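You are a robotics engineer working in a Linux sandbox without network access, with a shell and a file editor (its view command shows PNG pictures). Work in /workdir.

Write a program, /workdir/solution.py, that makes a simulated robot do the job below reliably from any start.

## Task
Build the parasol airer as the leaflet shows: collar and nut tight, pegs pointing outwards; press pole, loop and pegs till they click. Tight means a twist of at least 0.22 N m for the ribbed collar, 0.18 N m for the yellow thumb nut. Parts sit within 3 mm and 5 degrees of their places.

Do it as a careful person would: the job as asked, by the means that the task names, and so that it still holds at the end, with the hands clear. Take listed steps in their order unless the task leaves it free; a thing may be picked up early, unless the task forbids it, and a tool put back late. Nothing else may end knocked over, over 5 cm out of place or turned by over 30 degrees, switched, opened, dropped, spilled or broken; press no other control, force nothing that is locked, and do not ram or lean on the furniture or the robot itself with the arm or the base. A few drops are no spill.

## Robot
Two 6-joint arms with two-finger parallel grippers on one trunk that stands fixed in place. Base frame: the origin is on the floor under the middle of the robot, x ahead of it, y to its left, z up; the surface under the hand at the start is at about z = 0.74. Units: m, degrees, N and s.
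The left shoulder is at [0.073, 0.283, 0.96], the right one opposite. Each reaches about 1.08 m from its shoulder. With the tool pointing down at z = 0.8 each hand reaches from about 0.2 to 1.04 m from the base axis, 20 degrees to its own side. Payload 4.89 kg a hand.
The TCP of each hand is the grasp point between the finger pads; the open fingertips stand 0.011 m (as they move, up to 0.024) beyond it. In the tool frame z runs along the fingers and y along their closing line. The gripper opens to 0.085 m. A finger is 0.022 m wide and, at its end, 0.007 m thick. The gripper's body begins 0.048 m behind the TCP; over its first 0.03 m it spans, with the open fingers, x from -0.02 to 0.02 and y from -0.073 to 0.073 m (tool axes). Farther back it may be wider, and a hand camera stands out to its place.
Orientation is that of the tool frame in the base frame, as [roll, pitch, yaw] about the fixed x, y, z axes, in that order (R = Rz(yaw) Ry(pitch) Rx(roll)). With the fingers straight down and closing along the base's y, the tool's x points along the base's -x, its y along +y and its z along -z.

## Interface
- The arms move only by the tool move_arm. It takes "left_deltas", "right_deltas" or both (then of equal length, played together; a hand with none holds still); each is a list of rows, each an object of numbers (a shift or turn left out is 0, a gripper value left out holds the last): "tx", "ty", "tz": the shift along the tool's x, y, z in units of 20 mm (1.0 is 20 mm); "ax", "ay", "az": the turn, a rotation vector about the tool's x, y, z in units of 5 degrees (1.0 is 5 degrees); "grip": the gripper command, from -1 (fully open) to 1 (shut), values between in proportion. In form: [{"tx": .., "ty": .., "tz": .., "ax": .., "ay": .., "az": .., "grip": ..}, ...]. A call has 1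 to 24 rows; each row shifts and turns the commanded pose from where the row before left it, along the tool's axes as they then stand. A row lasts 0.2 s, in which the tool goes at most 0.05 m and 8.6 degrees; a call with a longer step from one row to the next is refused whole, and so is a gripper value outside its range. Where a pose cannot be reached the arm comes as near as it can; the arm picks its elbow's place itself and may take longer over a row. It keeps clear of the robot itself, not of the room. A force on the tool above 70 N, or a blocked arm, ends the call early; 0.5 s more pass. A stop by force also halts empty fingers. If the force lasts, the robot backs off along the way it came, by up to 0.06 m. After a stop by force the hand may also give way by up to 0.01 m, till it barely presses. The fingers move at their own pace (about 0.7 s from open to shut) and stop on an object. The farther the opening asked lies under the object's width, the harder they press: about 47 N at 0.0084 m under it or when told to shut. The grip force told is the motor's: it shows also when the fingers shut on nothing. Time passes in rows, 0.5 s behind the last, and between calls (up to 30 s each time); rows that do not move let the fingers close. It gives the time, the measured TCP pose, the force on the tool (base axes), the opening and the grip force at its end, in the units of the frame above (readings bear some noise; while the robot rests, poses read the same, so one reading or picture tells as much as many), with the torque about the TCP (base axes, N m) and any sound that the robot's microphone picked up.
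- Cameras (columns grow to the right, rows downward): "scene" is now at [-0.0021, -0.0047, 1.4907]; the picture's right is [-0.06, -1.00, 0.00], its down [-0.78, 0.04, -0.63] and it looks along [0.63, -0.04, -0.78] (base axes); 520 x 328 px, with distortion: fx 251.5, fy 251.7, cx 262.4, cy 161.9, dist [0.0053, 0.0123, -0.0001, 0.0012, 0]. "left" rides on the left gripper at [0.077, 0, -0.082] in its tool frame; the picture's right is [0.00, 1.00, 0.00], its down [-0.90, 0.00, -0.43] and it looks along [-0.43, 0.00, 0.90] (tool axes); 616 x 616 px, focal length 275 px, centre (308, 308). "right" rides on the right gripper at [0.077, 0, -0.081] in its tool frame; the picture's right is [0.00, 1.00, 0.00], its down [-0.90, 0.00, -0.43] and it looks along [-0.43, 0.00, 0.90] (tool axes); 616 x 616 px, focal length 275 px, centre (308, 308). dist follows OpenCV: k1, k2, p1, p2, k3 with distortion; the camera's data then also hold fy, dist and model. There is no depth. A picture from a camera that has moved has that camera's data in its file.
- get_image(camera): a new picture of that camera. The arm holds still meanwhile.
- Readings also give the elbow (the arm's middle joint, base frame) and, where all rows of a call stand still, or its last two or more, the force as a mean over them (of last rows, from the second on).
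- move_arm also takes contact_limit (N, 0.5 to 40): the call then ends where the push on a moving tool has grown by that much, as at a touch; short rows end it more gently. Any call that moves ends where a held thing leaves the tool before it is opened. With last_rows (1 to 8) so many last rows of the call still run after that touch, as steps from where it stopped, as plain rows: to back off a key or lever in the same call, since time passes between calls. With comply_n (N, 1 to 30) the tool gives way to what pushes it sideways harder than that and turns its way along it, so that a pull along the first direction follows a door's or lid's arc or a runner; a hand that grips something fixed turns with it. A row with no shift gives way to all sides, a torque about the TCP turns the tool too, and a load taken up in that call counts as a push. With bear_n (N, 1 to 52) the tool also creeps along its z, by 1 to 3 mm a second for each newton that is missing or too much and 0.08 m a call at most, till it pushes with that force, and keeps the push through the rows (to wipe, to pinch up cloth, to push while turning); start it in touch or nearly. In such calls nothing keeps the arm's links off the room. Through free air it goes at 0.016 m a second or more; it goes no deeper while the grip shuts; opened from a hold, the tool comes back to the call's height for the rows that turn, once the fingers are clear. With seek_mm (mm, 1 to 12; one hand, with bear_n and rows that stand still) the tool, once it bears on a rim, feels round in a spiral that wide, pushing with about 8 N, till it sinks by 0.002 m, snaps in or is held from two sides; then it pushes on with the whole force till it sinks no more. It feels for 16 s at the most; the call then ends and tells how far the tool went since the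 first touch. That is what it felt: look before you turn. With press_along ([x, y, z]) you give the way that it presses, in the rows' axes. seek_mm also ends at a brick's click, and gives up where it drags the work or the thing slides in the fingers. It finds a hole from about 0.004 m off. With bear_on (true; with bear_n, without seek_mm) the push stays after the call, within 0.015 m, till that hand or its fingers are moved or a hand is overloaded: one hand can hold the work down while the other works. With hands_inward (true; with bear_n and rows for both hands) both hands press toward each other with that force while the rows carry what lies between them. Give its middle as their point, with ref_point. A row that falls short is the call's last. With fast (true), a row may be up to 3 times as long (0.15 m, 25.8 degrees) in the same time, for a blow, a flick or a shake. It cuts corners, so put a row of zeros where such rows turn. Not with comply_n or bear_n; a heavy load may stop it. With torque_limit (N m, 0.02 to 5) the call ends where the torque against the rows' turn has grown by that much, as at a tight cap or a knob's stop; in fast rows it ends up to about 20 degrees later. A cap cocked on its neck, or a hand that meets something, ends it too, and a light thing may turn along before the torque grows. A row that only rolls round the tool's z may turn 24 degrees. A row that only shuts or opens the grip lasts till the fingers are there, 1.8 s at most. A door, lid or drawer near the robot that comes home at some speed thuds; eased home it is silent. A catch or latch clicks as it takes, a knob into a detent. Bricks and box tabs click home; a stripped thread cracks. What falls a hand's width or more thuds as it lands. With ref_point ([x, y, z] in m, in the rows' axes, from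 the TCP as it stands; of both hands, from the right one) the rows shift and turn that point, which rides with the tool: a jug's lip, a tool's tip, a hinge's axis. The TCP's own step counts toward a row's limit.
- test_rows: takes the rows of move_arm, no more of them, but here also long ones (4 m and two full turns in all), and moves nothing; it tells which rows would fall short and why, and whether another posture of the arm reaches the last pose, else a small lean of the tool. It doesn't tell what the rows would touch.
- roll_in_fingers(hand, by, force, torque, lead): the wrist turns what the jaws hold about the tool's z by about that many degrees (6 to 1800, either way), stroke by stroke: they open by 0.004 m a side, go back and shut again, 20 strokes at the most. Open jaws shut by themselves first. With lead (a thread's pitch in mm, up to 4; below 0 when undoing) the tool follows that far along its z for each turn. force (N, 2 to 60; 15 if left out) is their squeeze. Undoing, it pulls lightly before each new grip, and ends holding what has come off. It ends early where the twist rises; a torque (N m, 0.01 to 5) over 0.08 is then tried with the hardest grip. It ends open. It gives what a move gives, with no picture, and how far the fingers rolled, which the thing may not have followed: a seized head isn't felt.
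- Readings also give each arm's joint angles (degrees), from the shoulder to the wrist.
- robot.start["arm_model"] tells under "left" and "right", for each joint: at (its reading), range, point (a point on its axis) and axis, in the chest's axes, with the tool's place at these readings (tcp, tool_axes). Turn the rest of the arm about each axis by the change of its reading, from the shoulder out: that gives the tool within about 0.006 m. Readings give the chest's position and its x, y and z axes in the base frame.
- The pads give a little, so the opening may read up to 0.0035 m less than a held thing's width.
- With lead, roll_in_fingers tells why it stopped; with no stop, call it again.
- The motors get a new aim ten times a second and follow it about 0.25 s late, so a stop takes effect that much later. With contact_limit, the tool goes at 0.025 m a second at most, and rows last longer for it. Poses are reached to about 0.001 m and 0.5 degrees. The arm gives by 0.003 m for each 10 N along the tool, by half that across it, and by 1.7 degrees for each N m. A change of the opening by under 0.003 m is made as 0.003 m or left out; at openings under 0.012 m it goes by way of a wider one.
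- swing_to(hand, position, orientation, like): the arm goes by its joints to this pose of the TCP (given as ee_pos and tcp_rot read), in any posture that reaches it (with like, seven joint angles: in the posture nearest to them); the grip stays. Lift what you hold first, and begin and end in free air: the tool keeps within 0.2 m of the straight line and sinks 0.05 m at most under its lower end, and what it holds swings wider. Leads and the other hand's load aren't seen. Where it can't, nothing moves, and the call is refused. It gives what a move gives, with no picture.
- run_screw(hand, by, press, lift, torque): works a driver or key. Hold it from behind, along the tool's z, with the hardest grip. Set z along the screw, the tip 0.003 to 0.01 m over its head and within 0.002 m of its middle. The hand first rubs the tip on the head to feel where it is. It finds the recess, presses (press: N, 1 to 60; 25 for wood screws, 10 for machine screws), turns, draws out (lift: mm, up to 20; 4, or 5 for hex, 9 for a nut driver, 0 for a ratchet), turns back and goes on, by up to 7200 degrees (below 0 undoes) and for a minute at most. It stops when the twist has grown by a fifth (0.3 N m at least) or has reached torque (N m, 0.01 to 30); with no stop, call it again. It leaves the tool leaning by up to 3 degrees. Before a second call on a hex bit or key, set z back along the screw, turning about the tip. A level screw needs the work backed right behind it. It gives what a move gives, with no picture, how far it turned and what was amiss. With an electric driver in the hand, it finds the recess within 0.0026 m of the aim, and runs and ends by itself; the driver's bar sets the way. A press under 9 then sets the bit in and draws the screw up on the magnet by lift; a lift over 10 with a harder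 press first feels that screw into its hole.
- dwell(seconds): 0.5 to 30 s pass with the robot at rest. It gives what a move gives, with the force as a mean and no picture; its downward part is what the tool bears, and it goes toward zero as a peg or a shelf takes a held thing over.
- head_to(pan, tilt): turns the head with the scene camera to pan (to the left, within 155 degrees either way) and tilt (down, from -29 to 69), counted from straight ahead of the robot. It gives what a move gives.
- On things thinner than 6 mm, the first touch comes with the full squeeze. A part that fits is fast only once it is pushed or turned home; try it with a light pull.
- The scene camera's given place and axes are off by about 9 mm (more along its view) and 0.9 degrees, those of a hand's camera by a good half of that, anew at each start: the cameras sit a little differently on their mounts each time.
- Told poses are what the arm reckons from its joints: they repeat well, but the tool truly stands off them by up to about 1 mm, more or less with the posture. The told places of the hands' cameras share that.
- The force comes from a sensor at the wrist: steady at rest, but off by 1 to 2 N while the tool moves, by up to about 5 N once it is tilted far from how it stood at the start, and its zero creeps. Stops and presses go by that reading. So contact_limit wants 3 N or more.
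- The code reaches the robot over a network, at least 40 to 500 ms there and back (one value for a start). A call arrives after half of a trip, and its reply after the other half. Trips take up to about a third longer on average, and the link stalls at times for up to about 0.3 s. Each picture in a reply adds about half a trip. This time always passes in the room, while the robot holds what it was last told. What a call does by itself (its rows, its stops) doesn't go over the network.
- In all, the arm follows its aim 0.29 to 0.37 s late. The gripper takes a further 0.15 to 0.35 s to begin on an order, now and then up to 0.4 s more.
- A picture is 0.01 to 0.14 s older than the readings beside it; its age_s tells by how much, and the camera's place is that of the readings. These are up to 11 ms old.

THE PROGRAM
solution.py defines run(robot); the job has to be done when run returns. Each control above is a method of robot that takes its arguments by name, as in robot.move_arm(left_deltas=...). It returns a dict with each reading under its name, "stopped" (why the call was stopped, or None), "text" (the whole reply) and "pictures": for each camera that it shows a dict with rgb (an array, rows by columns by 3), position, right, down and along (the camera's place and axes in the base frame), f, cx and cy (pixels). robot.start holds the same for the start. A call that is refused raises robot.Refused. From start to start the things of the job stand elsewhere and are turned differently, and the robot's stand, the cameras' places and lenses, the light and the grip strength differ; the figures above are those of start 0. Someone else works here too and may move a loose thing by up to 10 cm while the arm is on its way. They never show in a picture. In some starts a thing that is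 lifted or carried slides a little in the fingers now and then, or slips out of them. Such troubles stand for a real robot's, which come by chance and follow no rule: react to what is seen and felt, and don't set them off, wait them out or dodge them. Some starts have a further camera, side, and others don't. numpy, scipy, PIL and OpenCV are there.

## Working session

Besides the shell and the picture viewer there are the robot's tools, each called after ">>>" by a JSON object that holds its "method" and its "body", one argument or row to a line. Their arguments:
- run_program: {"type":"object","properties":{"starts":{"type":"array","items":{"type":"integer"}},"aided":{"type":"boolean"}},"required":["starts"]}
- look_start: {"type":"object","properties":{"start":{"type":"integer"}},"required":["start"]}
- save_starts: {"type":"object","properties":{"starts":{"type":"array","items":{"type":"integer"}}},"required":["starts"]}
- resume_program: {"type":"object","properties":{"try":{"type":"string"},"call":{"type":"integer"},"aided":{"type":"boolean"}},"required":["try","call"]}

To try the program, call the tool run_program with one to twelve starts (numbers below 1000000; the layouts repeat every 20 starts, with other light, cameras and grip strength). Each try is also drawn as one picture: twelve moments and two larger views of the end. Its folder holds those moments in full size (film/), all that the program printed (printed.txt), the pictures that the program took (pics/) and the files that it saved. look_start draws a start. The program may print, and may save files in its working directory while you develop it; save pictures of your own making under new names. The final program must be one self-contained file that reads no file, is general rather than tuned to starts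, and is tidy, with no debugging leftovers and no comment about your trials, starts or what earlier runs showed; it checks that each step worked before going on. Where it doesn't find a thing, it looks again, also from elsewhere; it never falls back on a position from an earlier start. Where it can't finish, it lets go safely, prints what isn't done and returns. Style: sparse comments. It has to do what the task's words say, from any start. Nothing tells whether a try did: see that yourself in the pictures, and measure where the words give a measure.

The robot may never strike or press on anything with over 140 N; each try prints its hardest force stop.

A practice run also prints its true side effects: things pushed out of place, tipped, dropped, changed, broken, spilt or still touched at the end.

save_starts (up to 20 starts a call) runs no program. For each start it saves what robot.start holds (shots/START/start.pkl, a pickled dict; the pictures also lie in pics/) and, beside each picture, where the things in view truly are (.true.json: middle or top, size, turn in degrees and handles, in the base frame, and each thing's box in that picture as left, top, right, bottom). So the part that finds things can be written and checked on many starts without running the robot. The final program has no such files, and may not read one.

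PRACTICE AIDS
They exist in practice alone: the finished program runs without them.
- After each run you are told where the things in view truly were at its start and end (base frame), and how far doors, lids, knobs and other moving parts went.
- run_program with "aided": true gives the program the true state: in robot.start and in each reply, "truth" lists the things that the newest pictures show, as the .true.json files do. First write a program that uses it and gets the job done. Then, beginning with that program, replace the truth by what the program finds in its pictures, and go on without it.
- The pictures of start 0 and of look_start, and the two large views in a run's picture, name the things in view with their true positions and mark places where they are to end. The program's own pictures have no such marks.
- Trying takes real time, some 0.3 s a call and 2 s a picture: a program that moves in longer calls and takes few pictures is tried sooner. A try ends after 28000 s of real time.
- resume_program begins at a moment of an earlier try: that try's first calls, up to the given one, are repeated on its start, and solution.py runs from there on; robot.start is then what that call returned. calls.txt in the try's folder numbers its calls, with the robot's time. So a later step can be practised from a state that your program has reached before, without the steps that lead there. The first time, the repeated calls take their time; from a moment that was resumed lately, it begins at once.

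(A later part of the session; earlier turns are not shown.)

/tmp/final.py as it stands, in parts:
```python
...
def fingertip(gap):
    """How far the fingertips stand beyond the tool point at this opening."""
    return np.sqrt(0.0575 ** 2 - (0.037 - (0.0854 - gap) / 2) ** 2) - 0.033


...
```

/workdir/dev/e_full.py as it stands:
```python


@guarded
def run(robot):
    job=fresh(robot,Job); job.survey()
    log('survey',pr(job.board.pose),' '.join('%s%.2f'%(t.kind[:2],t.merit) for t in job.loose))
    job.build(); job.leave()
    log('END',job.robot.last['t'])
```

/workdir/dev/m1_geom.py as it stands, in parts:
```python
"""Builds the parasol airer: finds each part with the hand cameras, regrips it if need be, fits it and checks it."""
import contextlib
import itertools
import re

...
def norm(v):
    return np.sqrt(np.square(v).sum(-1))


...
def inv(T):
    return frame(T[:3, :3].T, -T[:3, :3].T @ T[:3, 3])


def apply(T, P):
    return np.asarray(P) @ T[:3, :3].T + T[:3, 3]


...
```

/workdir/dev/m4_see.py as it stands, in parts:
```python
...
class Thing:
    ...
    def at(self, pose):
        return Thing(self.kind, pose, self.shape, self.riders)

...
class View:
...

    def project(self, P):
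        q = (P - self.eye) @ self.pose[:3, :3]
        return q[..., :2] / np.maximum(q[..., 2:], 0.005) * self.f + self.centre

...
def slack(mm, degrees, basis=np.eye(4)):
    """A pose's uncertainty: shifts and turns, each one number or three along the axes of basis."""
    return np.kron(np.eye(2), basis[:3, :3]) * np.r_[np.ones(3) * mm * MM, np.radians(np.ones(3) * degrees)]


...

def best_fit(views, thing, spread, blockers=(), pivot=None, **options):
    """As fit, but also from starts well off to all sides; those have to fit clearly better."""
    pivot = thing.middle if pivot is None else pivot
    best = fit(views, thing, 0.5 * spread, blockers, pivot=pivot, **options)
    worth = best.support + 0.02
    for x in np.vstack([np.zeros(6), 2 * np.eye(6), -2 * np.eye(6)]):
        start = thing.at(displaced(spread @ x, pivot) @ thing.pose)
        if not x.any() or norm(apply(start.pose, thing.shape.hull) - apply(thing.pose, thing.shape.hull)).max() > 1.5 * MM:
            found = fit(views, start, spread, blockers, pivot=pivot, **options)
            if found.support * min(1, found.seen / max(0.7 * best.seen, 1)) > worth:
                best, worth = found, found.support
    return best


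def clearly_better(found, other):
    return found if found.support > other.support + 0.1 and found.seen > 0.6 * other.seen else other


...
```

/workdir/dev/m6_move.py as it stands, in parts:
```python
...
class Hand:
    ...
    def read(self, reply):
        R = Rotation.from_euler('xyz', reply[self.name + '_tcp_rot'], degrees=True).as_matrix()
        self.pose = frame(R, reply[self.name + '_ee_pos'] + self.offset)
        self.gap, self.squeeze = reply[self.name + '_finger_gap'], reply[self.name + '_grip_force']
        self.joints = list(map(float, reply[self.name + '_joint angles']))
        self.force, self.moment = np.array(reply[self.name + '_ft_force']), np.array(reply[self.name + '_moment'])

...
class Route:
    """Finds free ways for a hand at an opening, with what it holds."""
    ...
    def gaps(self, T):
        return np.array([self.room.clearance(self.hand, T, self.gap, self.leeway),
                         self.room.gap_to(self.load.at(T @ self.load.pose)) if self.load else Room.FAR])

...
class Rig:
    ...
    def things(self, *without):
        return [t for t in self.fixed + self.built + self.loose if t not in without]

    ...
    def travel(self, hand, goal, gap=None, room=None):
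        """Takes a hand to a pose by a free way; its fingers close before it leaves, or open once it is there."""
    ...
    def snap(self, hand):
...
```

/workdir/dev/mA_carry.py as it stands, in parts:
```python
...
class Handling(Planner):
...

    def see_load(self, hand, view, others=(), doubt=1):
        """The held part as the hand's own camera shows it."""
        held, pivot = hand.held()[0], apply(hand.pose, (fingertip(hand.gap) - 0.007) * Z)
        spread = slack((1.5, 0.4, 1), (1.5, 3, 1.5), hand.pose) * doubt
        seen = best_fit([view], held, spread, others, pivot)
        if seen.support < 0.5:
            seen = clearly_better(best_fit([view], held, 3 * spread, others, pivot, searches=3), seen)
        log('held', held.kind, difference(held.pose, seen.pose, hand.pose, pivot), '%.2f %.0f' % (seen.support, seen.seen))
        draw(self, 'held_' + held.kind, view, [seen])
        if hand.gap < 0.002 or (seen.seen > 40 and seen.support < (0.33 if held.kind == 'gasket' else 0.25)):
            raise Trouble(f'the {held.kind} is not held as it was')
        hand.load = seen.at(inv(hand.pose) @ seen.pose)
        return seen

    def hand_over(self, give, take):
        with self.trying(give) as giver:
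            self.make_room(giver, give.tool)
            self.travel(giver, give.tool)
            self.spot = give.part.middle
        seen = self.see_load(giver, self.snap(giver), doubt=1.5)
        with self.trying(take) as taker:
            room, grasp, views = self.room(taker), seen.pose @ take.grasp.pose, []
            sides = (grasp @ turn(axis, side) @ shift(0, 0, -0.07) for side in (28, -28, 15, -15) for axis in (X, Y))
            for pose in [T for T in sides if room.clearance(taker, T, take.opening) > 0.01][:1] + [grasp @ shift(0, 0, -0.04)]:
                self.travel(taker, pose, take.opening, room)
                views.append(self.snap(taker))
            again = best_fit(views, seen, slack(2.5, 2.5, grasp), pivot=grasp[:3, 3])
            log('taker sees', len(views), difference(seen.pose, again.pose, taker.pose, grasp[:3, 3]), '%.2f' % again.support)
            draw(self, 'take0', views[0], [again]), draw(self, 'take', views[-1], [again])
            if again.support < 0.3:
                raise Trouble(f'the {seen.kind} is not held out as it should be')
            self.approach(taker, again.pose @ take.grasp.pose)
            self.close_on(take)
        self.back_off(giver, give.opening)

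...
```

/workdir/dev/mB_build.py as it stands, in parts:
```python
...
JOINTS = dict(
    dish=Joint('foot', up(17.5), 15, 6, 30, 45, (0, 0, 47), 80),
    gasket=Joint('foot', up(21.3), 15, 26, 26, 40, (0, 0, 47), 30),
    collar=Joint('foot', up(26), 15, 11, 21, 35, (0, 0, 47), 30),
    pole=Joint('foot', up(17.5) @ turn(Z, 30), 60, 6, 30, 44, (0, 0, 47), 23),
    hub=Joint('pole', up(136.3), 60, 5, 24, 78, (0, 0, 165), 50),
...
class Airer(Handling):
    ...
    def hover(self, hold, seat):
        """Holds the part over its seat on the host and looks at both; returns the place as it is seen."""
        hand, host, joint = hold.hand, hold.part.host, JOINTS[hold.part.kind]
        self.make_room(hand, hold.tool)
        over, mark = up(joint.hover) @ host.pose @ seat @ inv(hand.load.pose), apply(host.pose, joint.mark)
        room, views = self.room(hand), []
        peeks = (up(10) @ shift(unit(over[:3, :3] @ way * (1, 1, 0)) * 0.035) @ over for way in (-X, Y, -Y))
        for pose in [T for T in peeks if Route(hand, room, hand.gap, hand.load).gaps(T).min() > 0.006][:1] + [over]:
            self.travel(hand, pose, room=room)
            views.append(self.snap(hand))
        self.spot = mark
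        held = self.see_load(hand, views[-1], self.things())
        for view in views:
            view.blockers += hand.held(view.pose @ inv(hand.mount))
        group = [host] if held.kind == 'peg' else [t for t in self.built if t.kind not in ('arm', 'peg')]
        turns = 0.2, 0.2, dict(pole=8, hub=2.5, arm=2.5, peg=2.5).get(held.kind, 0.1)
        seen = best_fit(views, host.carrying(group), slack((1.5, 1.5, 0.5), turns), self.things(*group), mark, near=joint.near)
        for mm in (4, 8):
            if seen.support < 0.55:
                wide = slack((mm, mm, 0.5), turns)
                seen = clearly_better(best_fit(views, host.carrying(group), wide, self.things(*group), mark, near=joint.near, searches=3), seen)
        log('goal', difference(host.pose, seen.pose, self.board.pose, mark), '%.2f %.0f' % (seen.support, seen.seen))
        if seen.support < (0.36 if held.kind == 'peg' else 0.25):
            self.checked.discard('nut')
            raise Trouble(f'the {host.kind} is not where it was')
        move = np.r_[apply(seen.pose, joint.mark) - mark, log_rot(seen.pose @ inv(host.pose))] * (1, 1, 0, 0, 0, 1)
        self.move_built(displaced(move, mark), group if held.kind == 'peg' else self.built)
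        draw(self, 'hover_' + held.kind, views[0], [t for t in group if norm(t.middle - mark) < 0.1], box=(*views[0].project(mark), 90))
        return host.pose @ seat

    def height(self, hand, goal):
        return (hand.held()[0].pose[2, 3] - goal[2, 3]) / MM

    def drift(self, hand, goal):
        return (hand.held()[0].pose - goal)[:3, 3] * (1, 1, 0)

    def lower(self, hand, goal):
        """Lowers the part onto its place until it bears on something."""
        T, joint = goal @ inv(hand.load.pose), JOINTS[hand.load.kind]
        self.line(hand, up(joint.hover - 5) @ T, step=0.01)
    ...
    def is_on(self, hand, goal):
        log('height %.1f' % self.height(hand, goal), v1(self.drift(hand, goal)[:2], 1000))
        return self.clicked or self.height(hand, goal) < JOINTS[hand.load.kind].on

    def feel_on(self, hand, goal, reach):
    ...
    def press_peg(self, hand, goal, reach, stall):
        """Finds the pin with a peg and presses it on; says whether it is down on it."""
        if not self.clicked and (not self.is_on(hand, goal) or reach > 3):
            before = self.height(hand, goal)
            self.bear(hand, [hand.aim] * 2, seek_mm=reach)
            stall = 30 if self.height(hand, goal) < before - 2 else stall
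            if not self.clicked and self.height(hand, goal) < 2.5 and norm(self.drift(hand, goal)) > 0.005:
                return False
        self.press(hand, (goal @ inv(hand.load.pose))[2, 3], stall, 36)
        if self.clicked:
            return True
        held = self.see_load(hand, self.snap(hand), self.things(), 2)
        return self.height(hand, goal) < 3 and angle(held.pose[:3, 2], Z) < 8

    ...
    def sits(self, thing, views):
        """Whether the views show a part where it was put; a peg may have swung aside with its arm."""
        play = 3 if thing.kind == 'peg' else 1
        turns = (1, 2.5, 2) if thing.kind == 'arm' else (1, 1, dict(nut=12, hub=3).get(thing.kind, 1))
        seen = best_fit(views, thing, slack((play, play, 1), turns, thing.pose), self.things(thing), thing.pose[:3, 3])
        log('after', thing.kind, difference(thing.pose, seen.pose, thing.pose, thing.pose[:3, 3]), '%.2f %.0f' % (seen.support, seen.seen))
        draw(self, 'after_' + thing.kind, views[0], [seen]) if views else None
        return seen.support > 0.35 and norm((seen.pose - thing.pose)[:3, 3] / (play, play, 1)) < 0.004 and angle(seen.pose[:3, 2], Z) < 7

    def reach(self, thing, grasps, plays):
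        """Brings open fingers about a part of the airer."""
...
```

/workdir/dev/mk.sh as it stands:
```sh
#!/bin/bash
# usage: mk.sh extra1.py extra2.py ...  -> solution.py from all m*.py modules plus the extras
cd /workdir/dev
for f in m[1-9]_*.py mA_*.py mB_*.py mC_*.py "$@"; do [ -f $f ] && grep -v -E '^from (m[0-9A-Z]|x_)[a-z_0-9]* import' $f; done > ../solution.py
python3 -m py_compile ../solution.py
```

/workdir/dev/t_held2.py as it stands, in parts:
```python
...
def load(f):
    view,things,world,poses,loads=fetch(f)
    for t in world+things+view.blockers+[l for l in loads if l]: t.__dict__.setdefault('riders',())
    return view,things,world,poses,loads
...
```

```bash
cd /workdir/dev; cat > ed.py <<'E'
def sub(f,a,b,n=1):
    s=open(f).read(); assert s.count(a)>=1,(f,a); assert n!=1 or s.count(a)==1,(f,a,s.count(a)); open(f,'w').write(s.replace(a,b))
E
python3 - <<'E'
from ed import sub
sub('m1_geom.py','import contextlib\n','import contextlib\nimport copy\n')
f='m4_see.py'
sub(f,'''    def project(self, P):''','''    def moved_to(self, pose, blockers):
        """The same picture, as if all that it shows had been carried along with the camera."""
        view = copy.copy(self)
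        view.pose, view.blockers = pose, [t.at(pose @ inv(self.pose) @ t.pose) for t in [*self.blockers, *blockers]]
        return view

    def project(self, P):''')
sub(f,'''def best_fit(views, thing, spread, blockers=(), pivot=None, **options):
    """As fit, but also from starts well off to all sides; those have to fit clearly better."""''','''def best_fit(views, thing, spread, blockers=(), pivot=None, margin=0.02, **options):
    """As fit, but also from starts well off to all sides; those have to fit better by a margin."""''')
sub(f,"worth = best.support + 0.02","worth = best.support + margin")
f='mA_carry.py'
sub(f,'''    def see_load(self, hand, view, others=(), doubt=1):
        """The held part as the hand's own camera shows it."""
        held, pivot = hand.held()[0], apply(hand.pose, (fingertip(hand.gap) - 0.007) * Z)
        spread = slack((1.5, 0.4, 1), (1.5, 3, 1.5), hand.pose) * doubt
        seen = best_fit([view], held, spread, others, pivot)
        if seen.support < 0.5:
            seen = clearly_better(best_fit([view], held, 3 * spread, others, pivot, searches=3), seen)
''','''    def see_load(self, hand, earlier=(), doubt=1):
        """Finds the held part in a new view of the hand's camera and in earlier ones; returns it and the new view."""
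        view = self.snap(hand)
        views = [v.moved_to(view.pose, self.things()) for v in (view, *earlier)]
        held, pivot = hand.held()[0], apply(hand.pose, (fingertip(hand.gap) - 0.007) * Z)
        spread = slack((1.5, 0.4, 1), (1.5, 3, 1.5), hand.pose) * doubt
        seen = best_fit(views, held, spread, pivot=pivot, margin=0.11)
        if seen.support < 0.5:
            seen = clearly_better(best_fit(views, held, 3 * spread, pivot=pivot, searches=3), seen)
''')
sub(f,"        return seen\n\n    def hand_over","        return seen, view\n\n    def hand_over")
sub(f,"seen = self.see_load(giver, self.snap(giver), doubt=1.5)","seen, _ = self.see_load(giver, doubt=1.5)")
f='mB_build.py'
sub(f,'''        for pose in [T for T in peeks if Route(hand, room, hand.gap, hand.load).gaps(T).min() > 0.006][:1] + [over]:
            self.travel(hand, pose, room=room)
            views.append(self.snap(hand))
        self.spot = mark
        held = self.see_load(hand, views[-1], self.things())
        for view in views:
''','''        for pose in [T for T in peeks if Route(hand, room, hand.gap, hand.load).gaps(T).min() > 0.006][:1]:
            self.travel(hand, pose, room=room)
            views.append(self.snap(hand))
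        self.travel(hand, over, room=room)
        self.spot = mark
        held, view = self.see_load(hand, views)
        views.append(view)
        for view in views:
''')
sub(f,"held = self.see_load(hand, self.snap(hand), self.things(), 2)","held, _ = self.see_load(hand, doubt=2)")
sub(f,"self.see_load(hand, self.snap(hand), self.things(), 2)","self.see_load(hand, doubt=2)")
sub(f,'''        return self.clicked or self.height(hand, goal) < JOINTS[hand.load.kind].on
''','''        return self.clicked or (self.height(hand, goal) < JOINTS[hand.load.kind].on and norm(self.drift(hand, goal)) < 0.005)
''')
E
grep -n "see_load" m*.py; sed -n '/def feel_on/,/def count_in/p' mB_build.py
```

```text
mA_carry.py:79:    def see_load(self, hand, earlier=(), doubt=1):
mA_carry.py:100:        seen, _ = self.see_load(giver, doubt=1.5)
mB_build.py:67:        held, view = self.see_load(hand, views)
mB_build.py:143:        held, _ = self.see_load(hand, doubt=2)
mB_build.py:162:                    self.see_load(hand, doubt=2)
    def feel_on(self, hand, goal, reach):
        """Feels for the place with a part that bears on its rim."""
        kind = hand.load.kind
        self.bear(hand, [hand.aim] * 3)
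        if not self.is_on(hand, goal):
            self.bear(hand, [hand.aim] * 2, seek_mm=reach)
        if not self.is_on(hand, goal) and kind in ('pole', 'hub', 'arm'):
            self.bear(hand, [about(turn(Z, a), goal[:3, 3]) @ hand.aim for a in (2, 4, 6, 3, 0, -2, -4, -6, -3, 0)])
        if self.is_on(hand, goal) and kind not in CLICKS:
            self.line(hand, up(-3 - max(self.height(hand, goal), 0)) @ hand.aim, step=0.002, contact_limit=7)

    def press_peg(self, hand, goal, reach, stall):
        """Finds the pin with a peg and presses it on; says whether it is down on it."""
        if not self.clicked and (not self.is_on(hand, goal) or reach > 3):
            before = self.height(hand, goal)
            self.bear(hand, [hand.aim] * 2, seek_mm=reach)
            stall = 30 if self.height(hand, goal) < before - 2 else stall
            if not self.clicked and self.height(hand, goal) < 2.5 and norm(self.drift(hand, goal)) > 0.005:
                return False
        self.press(hand, (goal @ inv(hand.load.pose))[2, 3], stall, 36)
        if self.clicked:
            return True
        held, _ = self.see_load(hand, doubt=2)
        return self.height(hand, goal) < 3 and angle(held.pose[:3, 2], Z) < 8

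    def insert(self, hold):
        """Brings the held part onto its place, feeling for it if need be; returns its pose there."""
        hand, kind = hold.hand, hold.part.kind
        seat, self.clicked = inv(hold.part.host.pose) @ hold.part.pose, False
        for reach, stall in ((2.5, 17), (4, 23), (5, 30)):
            goal = self.hover(hold, seat)
            if kind == 'gasket':
                T, hand.load = goal @ inv(hand.load.pose), None
                self.line(hand, up(14) @ T, step=0.004, contact_limit=7)
                return goal
            self.lower(hand, goal)
            if kind != 'peg' and not self.is_on(hand, goal):
                self.feel_on(hand, goal, reach)
            if kind in ('pole', 'loop') and self.is_on(hand, goal):
                self.press(hand, (goal @ inv(hand.load.pose))[2, 3], stall)
                if not self.clicked:
                    self.see_load(hand, doubt=2)
            if self.press_peg(hand, goal, reach, stall) if kind == 'peg' else self.is_on(hand, goal):
                dragged = shift(self.drift(hand, goal) * (norm(self.drift(hand, goal)) > 0.005))
                self.move_built(dragged, self.built)
                return dragged @ up(THREAD_START if kind in THREADS else 0) @ goal
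            self.line(hand, up(JOINTS[kind].hover - self.height(hand, goal)) @ hand.pose, step=0.008)
        raise Trouble(f'the {kind} does not go onto its place')

    def count_in(self, thing, clicked):
```

```bash
cd /workdir/dev; python3 - <<'E'
from ed import sub
f='mB_build.py'
sub(f,'''    def drift(self, hand, goal):
        return (hand.held()[0].pose - goal)[:3, 3] * (1, 1, 0)
''','''    def drift(self, hand, goal):
        return (hand.held()[0].pose - goal)[:3, 3] * (1, 1, 0)

    def strays(self, hand, goal):
        return norm(self.drift(hand, goal)) > 0.005
''')
sub(f,"and norm(self.drift(hand, goal)) < 0.005)","and not self.strays(hand, goal))")
sub(f,"if not self.is_on(hand, goal) and kind in ('pole', 'hub', 'arm'):","if kind in ('pole', 'hub', 'arm') and not self.is_on(hand, goal) and not self.strays(hand, goal):")
sub(f,"< 2.5 and norm(self.drift(hand, goal)) > 0.005:","< 2.5 and self.strays(hand, goal):")
sub(f,"(norm(self.drift(hand, goal)) > 0.005))","self.strays(hand, goal))")
E
./mk.sh x_dev.py e_full.py; cat t_walk.py | head -40; (timeout 560 python3 t_walk.py 14 8 15 18 17 > /tmp/w0.txt 2>&1 & timeout 560 python3 t_walk.py 2 13 19 0 3 > /tmp/w1.txt 2>&1; wait); cat /tmp/w0.txt /tmp/w1.txt | cut -c1-300
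```

```text
"""t_walk.py STARTS: the whole main loop against the mock"""
from mock import *
install(); G['print']=lambda *a,**k:k and print(*a,**k)
G['Survey'].look_again=lambda self,*a:None
for s in sys.argv[1:]:
    G['LOG'][0]=open('/tmp/walk_%s.txt'%s,'w'); t=time.time()
    job,n=Unpick(open('lay/ck_%s.pkl'%s,'rb')).load(); job.__class__=Job; upgrade(job)
    for x in job.loose:
        x.merit=.6
        if x.kind in ROUND: x.pose=shift(*x.middle[:2],job.board.pose[2,3]+dict(gasket=.01,disc=.0075).get(x.kind,0))
    job.robot=Spy(Mock(job),n); job.robot.job=job
    job.build(); job.leave()
    L=open('/tmp/walk_%s.txt'%s).read().split('\n')
    print(s,'%.0fs'%(time.time()-t),'sim %.0f'%job.robot.last['t'],'asides',job.asides,'pushes',[l[:80] for l in L if l.startswith('push')],'handovers',sum(l.startswith('taker') for l in L),'worst',sorted([float(l.split('|')[0].split()[9]) for l in L if l.startswith('plan')])[-3:],[l[17:70] for l in L if l.startswith('TROUBLE')][:4],flush=True)
14 110s sim 983 asides 4 pushes ['push peg (-77.2 210.2 16.2) (81.0 0.7 32.4) (3.8 -87.9 0.0) left (-76.0 294.7 29', 'push peg (-73.4 122.3 16.2) (81.0 0.7 32.4) (0.7 -16.0 0.0) left (-59.4 182.5 26', 'push peg (-140.7 375.8 16.4) (80.8 -0.4 -114.8) (14.5 -6.7 0.0) left (-170.8 377'] handovers 8 wor
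8 82s sim 1003 asides 2 pushes [] handovers 9 worst [1.52, 1.94, 4.42] []
15 64s sim 987 asides 2 pushes [] handovers 8 worst [1.9, 1.93, 2.06] []
Traceback (most recent call last):
  File "/workdir/dev/t_walk.py", line 7, in <module>
    job,n=Unpick(open('lay/ck_%s.pkl'%s,'rb')).load(); job.__class__=Job; upgrade(job)
                 ~~~~^^^^^^^^^^^^^^^^^^^^^^^^
FileNotFoundError: [Errno 2] No such file or directory: 'lay/ck_18.pkl'
2 111s sim 1027 asides 5 pushes ['push peg (-37.5 322.7 15.9) (81.2 -1.8 -166.6) (-16.3 -53.6 0.0) left (-51.6 352', 'push peg (-53.8 269.1 15.9) (81.2 -1.8 -166.6) (-4.7 -15.3 0.0) left (-47.4 299.'] handovers 7 worst [1.04, 1.83, 1.93] []
13 86s sim 1022 asides 3 pushes ['push arm (-73.9 139.2 4.9) (88.8 -1.0 83.3) (-1.9 -15.9 0.0) left (-54.3 269.0 2'] handovers 10 worst [1.4, 2.1, 3.35] []
19 66s sim 1000 asides 3 pushes ['push peg (-54.1 370.5 15.7) (80.5 -0.2 124.0) (-13.3 -8.9 0.0) left (-36.9 395.3', 'push peg (-67.4 361.5 15.7) (80.5 -0.2 124.0) (-14.1 -28.7 0.0) left (-53.9 405.'] handovers 8 worst [1.93, 2.09, 2.17] []
0 57s sim 921 asides 0 pushes [] handovers 7 worst [1.26, 1.41, 1.91] []
3 60s sim 966 asides 2 pushes [] handovers 6 worst [1.5, 1.94, 2.09] []
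```

>>> {"method": "run_program", "body": {
  "starts": [77,79,60,63,65,68,74,62]
}}

```text
start 77: the program ran to its end; ended at 1475 s after 659 calls; force stops 0; side effects: none; picture: runs/030_start77/film.png
truly, at the start (base frame, m): drip dish middle [0.673, -0.405, 0.758], turned -82.0 degrees; dish gasket middle [0.535, -0.435, 0.761], turned -90.0 degrees; slotted hub middle [0.494, -0.249, 0.76], turned -22.0 degrees; airer arm middle [0.675, 0.272, 0.77], turned 0.0 degrees; airer arm middle [0.675, 0.235, 0.77], turned 0.0 degrees; airer arm middle [0.675, 0.198, 0.77], turned 0.0 degrees; airer arm middle [0.675, 0.161, 0.77], turned 0.0 degrees; airer arm middle [0.675, 0.124, 0.77], turned 0.0 degrees; airer arm middle [0.603, 0.048, 0.755], turned 12.0 degrees; clamp disc middle [0.467, -0.34, 0.761], turned -90.0 degrees; ribbed collar middle [0.598, -0.244, 0.757], turned 92.0 degrees; six-sided pole middle [0.47, -0.093, 0.769], turned 97.0 degrees; clip-on peg middle [0.503, 0.259, 0.756], turned 25.0 degrees; clip-on peg middle [0.589, 0.241, 0.754], turned -160.0 degrees; clip-on peg middle [0.465, 0.176, 0.756], turned -130.0 degrees; clip-on peg middle [0.445, 0.245, 0.756], turned 177.0 degrees
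truly, at the end (base frame, m): drip dish middle [0.639, -0.094, 0.776], turned -87.0 degrees; dish gasket middle [0.639, -0.093, 0.772], turned -92.0 degrees; slotted hub middle [0.638, -0.093, 0.914], turned -32.0 degrees; airer arm middle [0.638, -0.018, 0.927], turned 92.0 degrees; airer arm middle [0.572, -0.127, 0.927], turned -152.0 degrees; airer arm middle [0.702, -0.054, 0.927], turned 32.0 degrees; airer arm middle [0.703, -0.13, 0.927], turned -29.0 degrees; airer arm middle [0.574, -0.054, 0.927], turned 149.0 degrees; airer arm middle [0.636, -0.168, 0.927], turned -92.0 degrees; clamp disc middle [0.639, -0.093, 0.941], turned -108.0 degrees; ribbed collar middle [0.639, -0.093, 0.783], turned 75.0 degrees; six-sided pole middle [0.639, -0.093, 0.87], turned -32.0 degrees; clip-on peg middle [0.64, 0.044, 0.911], turned 93.0 degrees; clip-on peg middle [0.523, -0.019, 0.911], turned 150.0 degrees; clip-on peg middle [0.63, -0.23, 0.911], turned -90.0 degrees; clip-on peg middle [0.757, -0.024, 0.911], turned 32.0 degrees

start 79: the program ran to its end; ended at 1658 s after 754 calls; force stops 0; side effects: none; picture: runs/030_start79/film.png
truly, at the start (base frame, m): drip dish middle [0.783, -0.327, 0.758], turned -61.0 degrees; dish gasket middle [0.635, -0.385, 0.761], turned -90.0 degrees; slotted hub middle [0.575, -0.205, 0.76], turned -90.0 degrees; airer arm middle [0.775, 0.322, 0.77], turned 0.0 degrees; airer arm middle [0.775, 0.285, 0.77], turned 0.0 degrees; airer arm middle [0.775, 0.248, 0.77], turned 0.0 degrees; airer arm middle [0.775, 0.211, 0.77], turned 0.0 degrees; airer arm middle [0.571, 0.131, 0.755], turned 104.0 degrees; airer arm middle [0.803, 0.132, 0.77], turned -25.0 degrees; clamp disc middle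 [0.567, -0.29, 0.761], turned -90.0 degrees; ribbed collar middle [0.64, -0.295, 0.757], turned -90.0 degrees; six-sided pole middle [0.57, -0.043, 0.769], turned 97.0 degrees; clip-on peg middle [0.683, 0.275, 0.756], turned 177.0 degrees; clip-on peg middle [0.605, 0.272, 0.756], turned 154.0 degrees; clip-on peg middle [0.67, 0.201, 0.758], turned 70.0 degrees; clip-on peg middle [0.562, 0.309, 0.756], turned 15.0 degrees
truly, at the end (base frame, m): drip dish middle [0.735, -0.04, 0.776], turned -56.0 degrees; dish gasket middle [0.736, -0.04, 0.772], turned -90.0 degrees; slotted hub middle [0.736, -0.041, 0.914], turned -96.0 degrees; airer arm middle [0.796, -0.086, 0.927], turned -38.0 degrees; airer arm middle [0.727, -0.115, 0.927], turned -97.0 degrees; airer arm middle [0.667, -0.07, 0.927], turned -157.0 degrees; airer arm middle [0.805, -0.011, 0.927], turned 24.0 degrees; airer arm middle [0.746, 0.033, 0.927], turned 82.0 degrees; airer arm middle [0.677, 0.005, 0.927], turned 142.0 degrees; clamp disc middle [0.737, -0.04, 0.941], turned -96.0 degrees; ribbed collar middle [0.736, -0.041, 0.783], turned -95.0 degrees; six-sided pole middle [0.736, -0.041, 0.87], turned -30.0 degrees; clip-on peg middle [0.864, 0.01, 0.911], turned 23.0 degrees; clip-on peg middle [0.608, -0.091, 0.911], turned -157.0 degrees; clip-on peg middle [0.63, 0.047, 0.911], turned 142.0 degrees; clip-on peg middle [0.842, -0.128, 0.911], turned -38.0 degrees
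Hitch: the dish is not where it was
Hitch: the arm does not go onto its place

start 60: the program ran to its end; ended at 1571 s after 642 calls; force stops 0; side effects: none; picture: runs/030_start60/film.png
truly, at the start (base frame, m): drip dish middle [0.67, -0.335, 0.758], turned -90.0 degrees; dish gasket middle [0.535, -0.385, 0.761], turned -90.0 degrees; slotted hub middle [0.617, -0.216, 0.76], turned 10.0 degrees; airer arm middle [0.675, 0.322, 0.77], turned 0.0 degrees; airer arm middle [0.666, 0.29, 0.755], turned 88.0 degrees; airer arm middle [0.585, 0.235, 0.755], turned 93.0 degrees; airer arm middle [0.744, 0.22, 0.76], turned -1.0 degrees; airer arm middle [0.675, 0.174, 0.77], turned 0.0 degrees; airer arm middle [0.675, 0.137, 0.77], turned 0.0 degrees; clamp disc middle [0.467, -0.29, 0.761], turned -90.0 degrees; ribbed collar middle [0.54, -0.295, 0.757], turned -90.0 degrees; six-sided pole middle [0.47, -0.043, 0.769], turned 98.0 degrees; clip-on peg middle [0.465, 0.168, 0.756], turned 138.0 degrees; clip-on peg middle [0.472, 0.284, 0.756], turned -77.0 degrees; clip-on peg middle [0.453, 0.224, 0.756], turned 163.0 degrees; clip-on peg middle [0.527, 0.21, 0.795], turned -180.0 degrees
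truly, at the end (base frame, m): drip dish middle [0.636, -0.041, 0.776], turned -93.0 degrees; dish gasket middle [0.637, -0.041, 0.772], turned -90.0 degrees; slotted hub middle [0.637, -0.041, 0.914], turned 28.0 degrees; airer arm middle [0.7, -0.08, 0.927], turned -32.0 degrees; airer arm middle [0.638, 0.034, 0.927], turned 89.0 degrees; airer arm middle [0.572, -0.003, 0.927], turned 150.0 degrees; airer arm middle [0.571, -0.076, 0.927], turned -152.0 degrees; airer arm middle [0.634, -0.116, 0.927], turned -92.0 degrees; airer arm middle [0.702, -0.006, 0.927], turned 28.0 degrees; clamp disc middle [0.636, -0.042, 0.941], turned -93.0 degrees; ribbed collar middle [0.637, -0.042, 0.783], turned -98.0 degrees; six-sided pole middle [0.637, -0.042, 0.87], turned -30.0 degrees; clip-on peg middle [0.513, -0.102, 0.911], turned -152.0 degrees; clip-on peg middle [0.759, 0.02, 0.911], turned 27.0 degrees; clip-on peg middle [0.643, 0.096, 0.911], turned 90.0 degrees; clip-on peg middle [0.751, -0.117, 0.911], turned -32.0 degrees

start 63: the program ran to its end; ended at 1564 s after 718 calls; force stops 0; side effects: none; picture: runs/030_start63/film.png
truly, at the start (base frame, m): drip dish middle [0.67, -0.285, 0.758], turned -90.0 degrees; dish gasket middle [0.535, -0.335, 0.761], turned -90.0 degrees; slotted hub middle [0.475, -0.155, 0.76], turned -90.0 degrees; airer arm middle [0.675, 0.372, 0.77], turned 0.0 degrees; airer arm middle [0.675, 0.335, 0.77], turned 0.0 degrees; airer arm middle [0.568, 0.263, 0.755], turned 90.0 degrees; airer arm middle [0.675, 0.261, 0.77], turned 0.0 degrees; airer arm middle [0.675, 0.224, 0.77], turned 0.0 degrees; airer arm middle [0.675, 0.187, 0.77], turned 0.0 degrees; clamp disc middle [0.467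, -0.24, 0.761], turned -90.0 degrees; ribbed collar middle [0.634, -0.152, 0.757], turned -34.0 degrees; six-sided pole middle [0.47, 0.007, 0.769], turned 97.0 degrees; clip-on peg middle [0.515, 0.378, 0.756], turned -175.0 degrees; clip-on peg middle [0.445, 0.362, 0.756], turned 20.0 degrees; clip-on peg middle [0.527, 0.298, 0.795], turned -180.0 degrees; clip-on peg middle [0.482, 0.255, 0.756], turned -133.0 degrees
truly, at the end (base frame, m): drip dish middle [0.639, 0.007, 0.776], turned -97.0 degrees; dish gasket middle [0.603, -0.029, 0.783], turned 63.0 degrees; slotted hub middle [0.639, 0.008, 0.914], turned -92.0 degrees; airer arm middle [0.704, -0.028, 0.927], turned -28.0 degrees; airer arm middle [0.636, -0.067, 0.927], turned -92.0 degrees; airer arm middle [0.574, 0.045, 0.927], turned 151.0 degrees; airer arm middle [0.702, 0.047, 0.927], turned 33.0 degrees; airer arm middle [0.574, -0.028, 0.927], turned -152.0 degrees; airer arm middle [0.637, 0.082, 0.927], turned 93.0 degrees; clamp disc middle [0.64, 0.008, 0.941], turned -103.0 degrees; ribbed collar middle [0.639, 0.008, 0.785], turned -74.0 degrees; six-sided pole middle [0.639, 0.008, 0.87], turned -32.0 degrees; clip-on peg middle [0.638, 0.145, 0.911], turned 94.0 degrees; clip-on peg middle [0.757, 0.079, 0.911], turned 35.0 degrees; clip-on peg middle [0.757, -0.062, 0.911], turned -29.0 degrees; clip-on peg middle [0.523, 0.079, 0.912], turned 150.0 degrees

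start 65: the program ran to its end; ended at 1435 s after 639 calls; force stops 0; side effects: none; picture: runs/030_start65/film.png
truly, at the start (base frame, m): drip dish middle [0.898, -0.45, 0.758], turned -168.0 degrees; dish gasket middle [0.685, -0.485, 0.761], turned -90.0 degrees; slotted hub middle [0.625, -0.305, 0.76], turned -90.0 degrees; airer arm middle [0.606, 0.14, 0.755], turned -44.0 degrees; airer arm middle [0.857, 0.198, 0.77], turned -8.0 degrees; airer arm middle [0.825, 0.148, 0.77], turned 0.0 degrees; airer arm middle [0.825, 0.111, 0.77], turned 0.0 degrees; airer arm middle [0.825, 0.074, 0.77], turned 0.0 degrees; airer arm middle [0.825, 0.037, 0.77], turned 0.0 degrees; clamp disc middle [0.617, -0.39, 0.761], turned -90.0 degrees; ribbed collar middle [0.808, -0.267, 0.757], turned -158.0 degrees; six-sided pole middle [0.62, -0.143, 0.769], turned 98.0 degrees; clip-on peg middle [0.624, 0.198, 0.756], turned -98.0 degrees; clip-on peg middle [0.677, 0.186, 0.795], turned -180.0 degrees; clip-on peg middle [0.677, 0.148, 0.795], turned -180.0 degrees; clip-on peg middle [0.663, 0.078, 0.754], turned 118.0 degrees
truly, at the end (base frame, m): drip dish middle [0.785, -0.139, 0.776], turned -173.0 degrees; dish gasket middle [0.786, -0.14, 0.772], turned -89.0 degrees; slotted hub middle [0.785, -0.14, 0.914], turned -93.0 degrees; airer arm middle [0.722, -0.1, 0.927], turned 147.0 degrees; airer arm middle [0.789, -0.066, 0.927], turned 87.0 degrees; airer arm middle [0.719, -0.175, 0.927], turned -153.0 degrees; airer arm middle [0.851, -0.105, 0.927], turned 29.0 degrees; airer arm middle [0.848, -0.18, 0.927], turned -32.0 degrees; airer arm middle [0.782, -0.215, 0.927], turned -92.0 degrees; clamp disc middle [0.785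, -0.141, 0.941], turned -102.0 degrees; ribbed collar middle [0.785, -0.14, 0.783], turned -166.0 degrees; six-sided pole middle [0.785, -0.14, 0.87], turned -30.0 degrees; clip-on peg middle [0.672, -0.062, 0.911], turned 148.0 degrees; clip-on peg middle [0.661, -0.2, 0.911], turned -153.0 degrees; clip-on peg middle [0.775, -0.277, 0.911], turned -92.0 degrees; clip-on peg middle [0.909, -0.078, 0.912], turned 29.0 degrees

start 68: the program ran to its end; ended at 1638 s after 774 calls; force stops 0; side effects: none; picture: runs/030_start68/film.png
truly, at the start (base frame, m): drip dish middle [0.77, -0.285, 0.758], turned -90.0 degrees; dish gasket middle [0.635, -0.335, 0.761], turned -90.0 degrees; slotted hub middle [0.616, -0.149, 0.76], turned 20.0 degrees; airer arm middle [0.775, 0.372, 0.77], turned 0.0 degrees; airer arm middle [0.775, 0.335, 0.77], turned 0.0 degrees; airer arm middle [0.552, 0.281, 0.755], turned -79.0 degrees; airer arm middle [0.671, 0.365, 0.758], turned 88.0 degrees; airer arm middle [0.775, 0.224, 0.77], turned 0.0 degrees; airer arm middle [0.759, 0.107, 0.755], turned 1.0 degrees; clamp disc middle [0.567, -0.24, 0.761], turned -90.0 degrees; ribbed collar middle [0.64, -0.245, 0.757], turned -90.0 degrees; six-sided pole middle [0.57, 0.007, 0.769], turned 97.0 degrees; clip-on peg middle [0.825, 0.288, 0.761], turned 1.0 degrees; clip-on peg middle [0.603, 0.328, 0.754], turned -7.0 degrees; clip-on peg middle [0.763, 0.281, 0.756], turned -164.0 degrees; clip-on peg middle [0.688, 0.261, 0.756], turned -173.0 degrees
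truly, at the end (base frame, m): drip dish middle [0.735, 0.008, 0.776], turned -95.0 degrees; dish gasket middle [0.735, 0.008, 0.772], turned -88.0 degrees; slotted hub middle [0.735, 0.008, 0.914], turned 30.0 degrees; airer arm middle [0.799, 0.046, 0.927], turned 31.0 degrees; airer arm middle [0.67, -0.028, 0.927], turned -152.0 degrees; airer arm middle [0.736, 0.082, 0.927], turned 89.0 degrees; airer arm middle [0.67, 0.044, 0.927], turned 151.0 degrees; airer arm middle [0.735, -0.067, 0.927], turned -90.0 degrees; airer arm middle [0.799, -0.031, 0.927], turned -31.0 degrees; clamp disc middle [0.735, 0.007, 0.941], turned -108.0 degrees; ribbed collar middle [0.735, 0.007, 0.783], turned -103.0 degrees; six-sided pole middle [0.735, 0.007, 0.87], turned -29.0 degrees; clip-on peg middle [0.617, 0.078, 0.911], turned 152.0 degrees; clip-on peg middle [0.851, -0.067, 0.911], turned -32.0 degrees; clip-on peg middle [0.742, 0.145, 0.911], turned 89.0 degrees; clip-on peg middle [0.856, 0.074, 0.911], turned 31.0 degrees

start 74: the program ran to its end; ended at 2047 s after 800 calls; force stops 0; side effects: none; picture: runs/030_start74/film.png
truly, at the start (base frame, m): drip dish middle [0.757, -0.406, 0.758], turned -81.0 degrees; dish gasket middle [0.535, -0.435, 0.761], turned -90.0 degrees; slotted hub middle [0.475, -0.255, 0.76], turned -90.0 degrees; airer arm middle [0.66, 0.277, 0.754], turned 95.0 degrees; airer arm middle [0.675, 0.235, 0.77], turned 0.0 degrees; airer arm middle [0.675, 0.198, 0.77], turned 0.0 degrees; airer arm middle [0.675, 0.161, 0.77], turned 0.0 degrees; airer arm middle [0.675, 0.124, 0.77], turned 0.0 degrees; airer arm middle [0.675, 0.087, 0.77], turned 0.0 degrees; clamp disc middle [0.467, -0.34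, 0.761], turned -90.0 degrees; ribbed collar middle [0.579, -0.34, 0.757], turned 52.0 degrees; six-sided pole middle [0.47, -0.093, 0.769], turned 98.0 degrees; clip-on peg middle [0.512, 0.267, 0.756], turned -115.0 degrees; clip-on peg middle [0.583, 0.215, 0.756], turned 11.0 degrees; clip-on peg middle [0.553, 0.147, 0.756], turned 32.0 degrees; clip-on peg middle [0.446, 0.206, 0.756], turned 110.0 degrees
truly, at the end (base frame, m): drip dish middle [0.639, -0.097, 0.776], turned -80.0 degrees; dish gasket middle [0.64, -0.096, 0.772], turned -89.0 degrees; slotted hub middle [0.639, -0.096, 0.914], turned -91.0 degrees; airer arm middle [0.575, -0.059, 0.927], turned 150.0 degrees; airer arm middle [0.638, -0.021, 0.927], turned 92.0 degrees; airer arm middle [0.575, -0.133, 0.927], turned -149.0 degrees; airer arm middle [0.64, -0.17, 0.927], turned -89.0 degrees; airer arm middle [0.702, -0.056, 0.927], turned 33.0 degrees; airer arm middle [0.706, -0.13, 0.927], turned -26.0 degrees; clamp disc middle [0.639, -0.095, 0.941], turned -100.0 degrees; ribbed collar middle [0.64, -0.096, 0.783], turned 52.0 degrees; six-sided pole middle [0.64, -0.096, 0.87], turned -30.0 degrees; clip-on peg middle [0.64, 0.041, 0.911], turned 91.0 degrees; clip-on peg middle [0.76, -0.161, 0.911], turned -26.0 degrees; clip-on peg middle [0.523, -0.024, 0.911], turned 150.0 degrees; clip-on peg middle [0.757, -0.025, 0.911], turned 33.0 degrees
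Hitch: there is no way to take the peg
Hitch: there is no way to take the peg
Hitch: there is no way to take the peg
Hitch: there is no way to take the peg
Hitch: there is no way to take the peg
Hitch: there is no way to take the peg
Hitch: there is no way to take the peg
Hitch: there is no way to take the peg

start 62: the program ran to its end; ended at 1433 s after 666 calls; force stops 0; side effects: none; picture: runs/030_start62/film.png
truly, at the start (base frame, m): drip dish middle [0.62, -0.235, 0.758], turned -90.0 degrees; dish gasket middle [0.485, -0.285, 0.761], turned -90.0 degrees; slotted hub middle [0.617, -0.097, 0.76], turned -35.0 degrees; airer arm middle [0.625, 0.422, 0.77], turned 0.0 degrees; airer arm middle [0.625, 0.385, 0.77], turned 0.0 degrees; airer arm middle [0.625, 0.348, 0.77], turned 0.0 degrees; airer arm middle [0.625, 0.311, 0.77], turned 0.0 degrees; airer arm middle [0.625, 0.274, 0.77], turned 0.0 degrees; airer arm middle [0.625, 0.237, 0.77], turned 0.0 degrees; clamp disc middle [0.417, -0.19, 0.761], turned -90.0 degrees; ribbed collar middle [0.49, -0.195, 0.757], turned -90.0 degrees; six-sided pole middle [0.42, 0.057, 0.769], turned 98.0 degrees; clip-on peg middle [0.385, 0.406, 0.754], turned 134.0 degrees; clip-on peg middle [0.384, 0.286, 0.754], turned 92.0 degrees; clip-on peg middle [0.543, 0.357, 0.756], turned -167.0 degrees; clip-on peg middle [0.453, 0.295, 0.756], turned -5.0 degrees
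truly, at the end (base frame, m): drip dish middle [0.585, 0.06, 0.776], turned -95.0 degrees; dish gasket middle [0.585, 0.06, 0.772], turned -90.0 degrees; slotted hub middle [0.585, 0.059, 0.914], turned -29.0 degrees; airer arm middle [0.652, 0.025, 0.927], turned -26.0 degrees; airer arm middle [0.587, -0.015, 0.927], turned -89.0 degrees; airer arm middle [0.584, 0.134, 0.927], turned 90.0 degrees; airer arm middle [0.52, 0.097, 0.927], turned 149.0 degrees; airer arm middle [0.521, 0.021, 0.927], turned -150.0 degrees; airer arm middle [0.648, 0.099, 0.927], turned 33.0 degrees; clamp disc middle [0.586, 0.059, 0.941], turned -103.0 degrees; ribbed collar middle [0.585, 0.059, 0.783], turned -98.0 degrees; six-sided pole middle [0.585, 0.059, 0.87], turned 31.0 degrees; clip-on peg middle [0.464, -0.007, 0.911], turned -149.0 degrees; clip-on peg middle [0.706, -0.006, 0.911], turned -26.0 degrees; clip-on peg middle [0.469, 0.133, 0.911], turned 150.0 degrees; clip-on peg middle [0.588, 0.196, 0.911], turned 91.0 degrees
```

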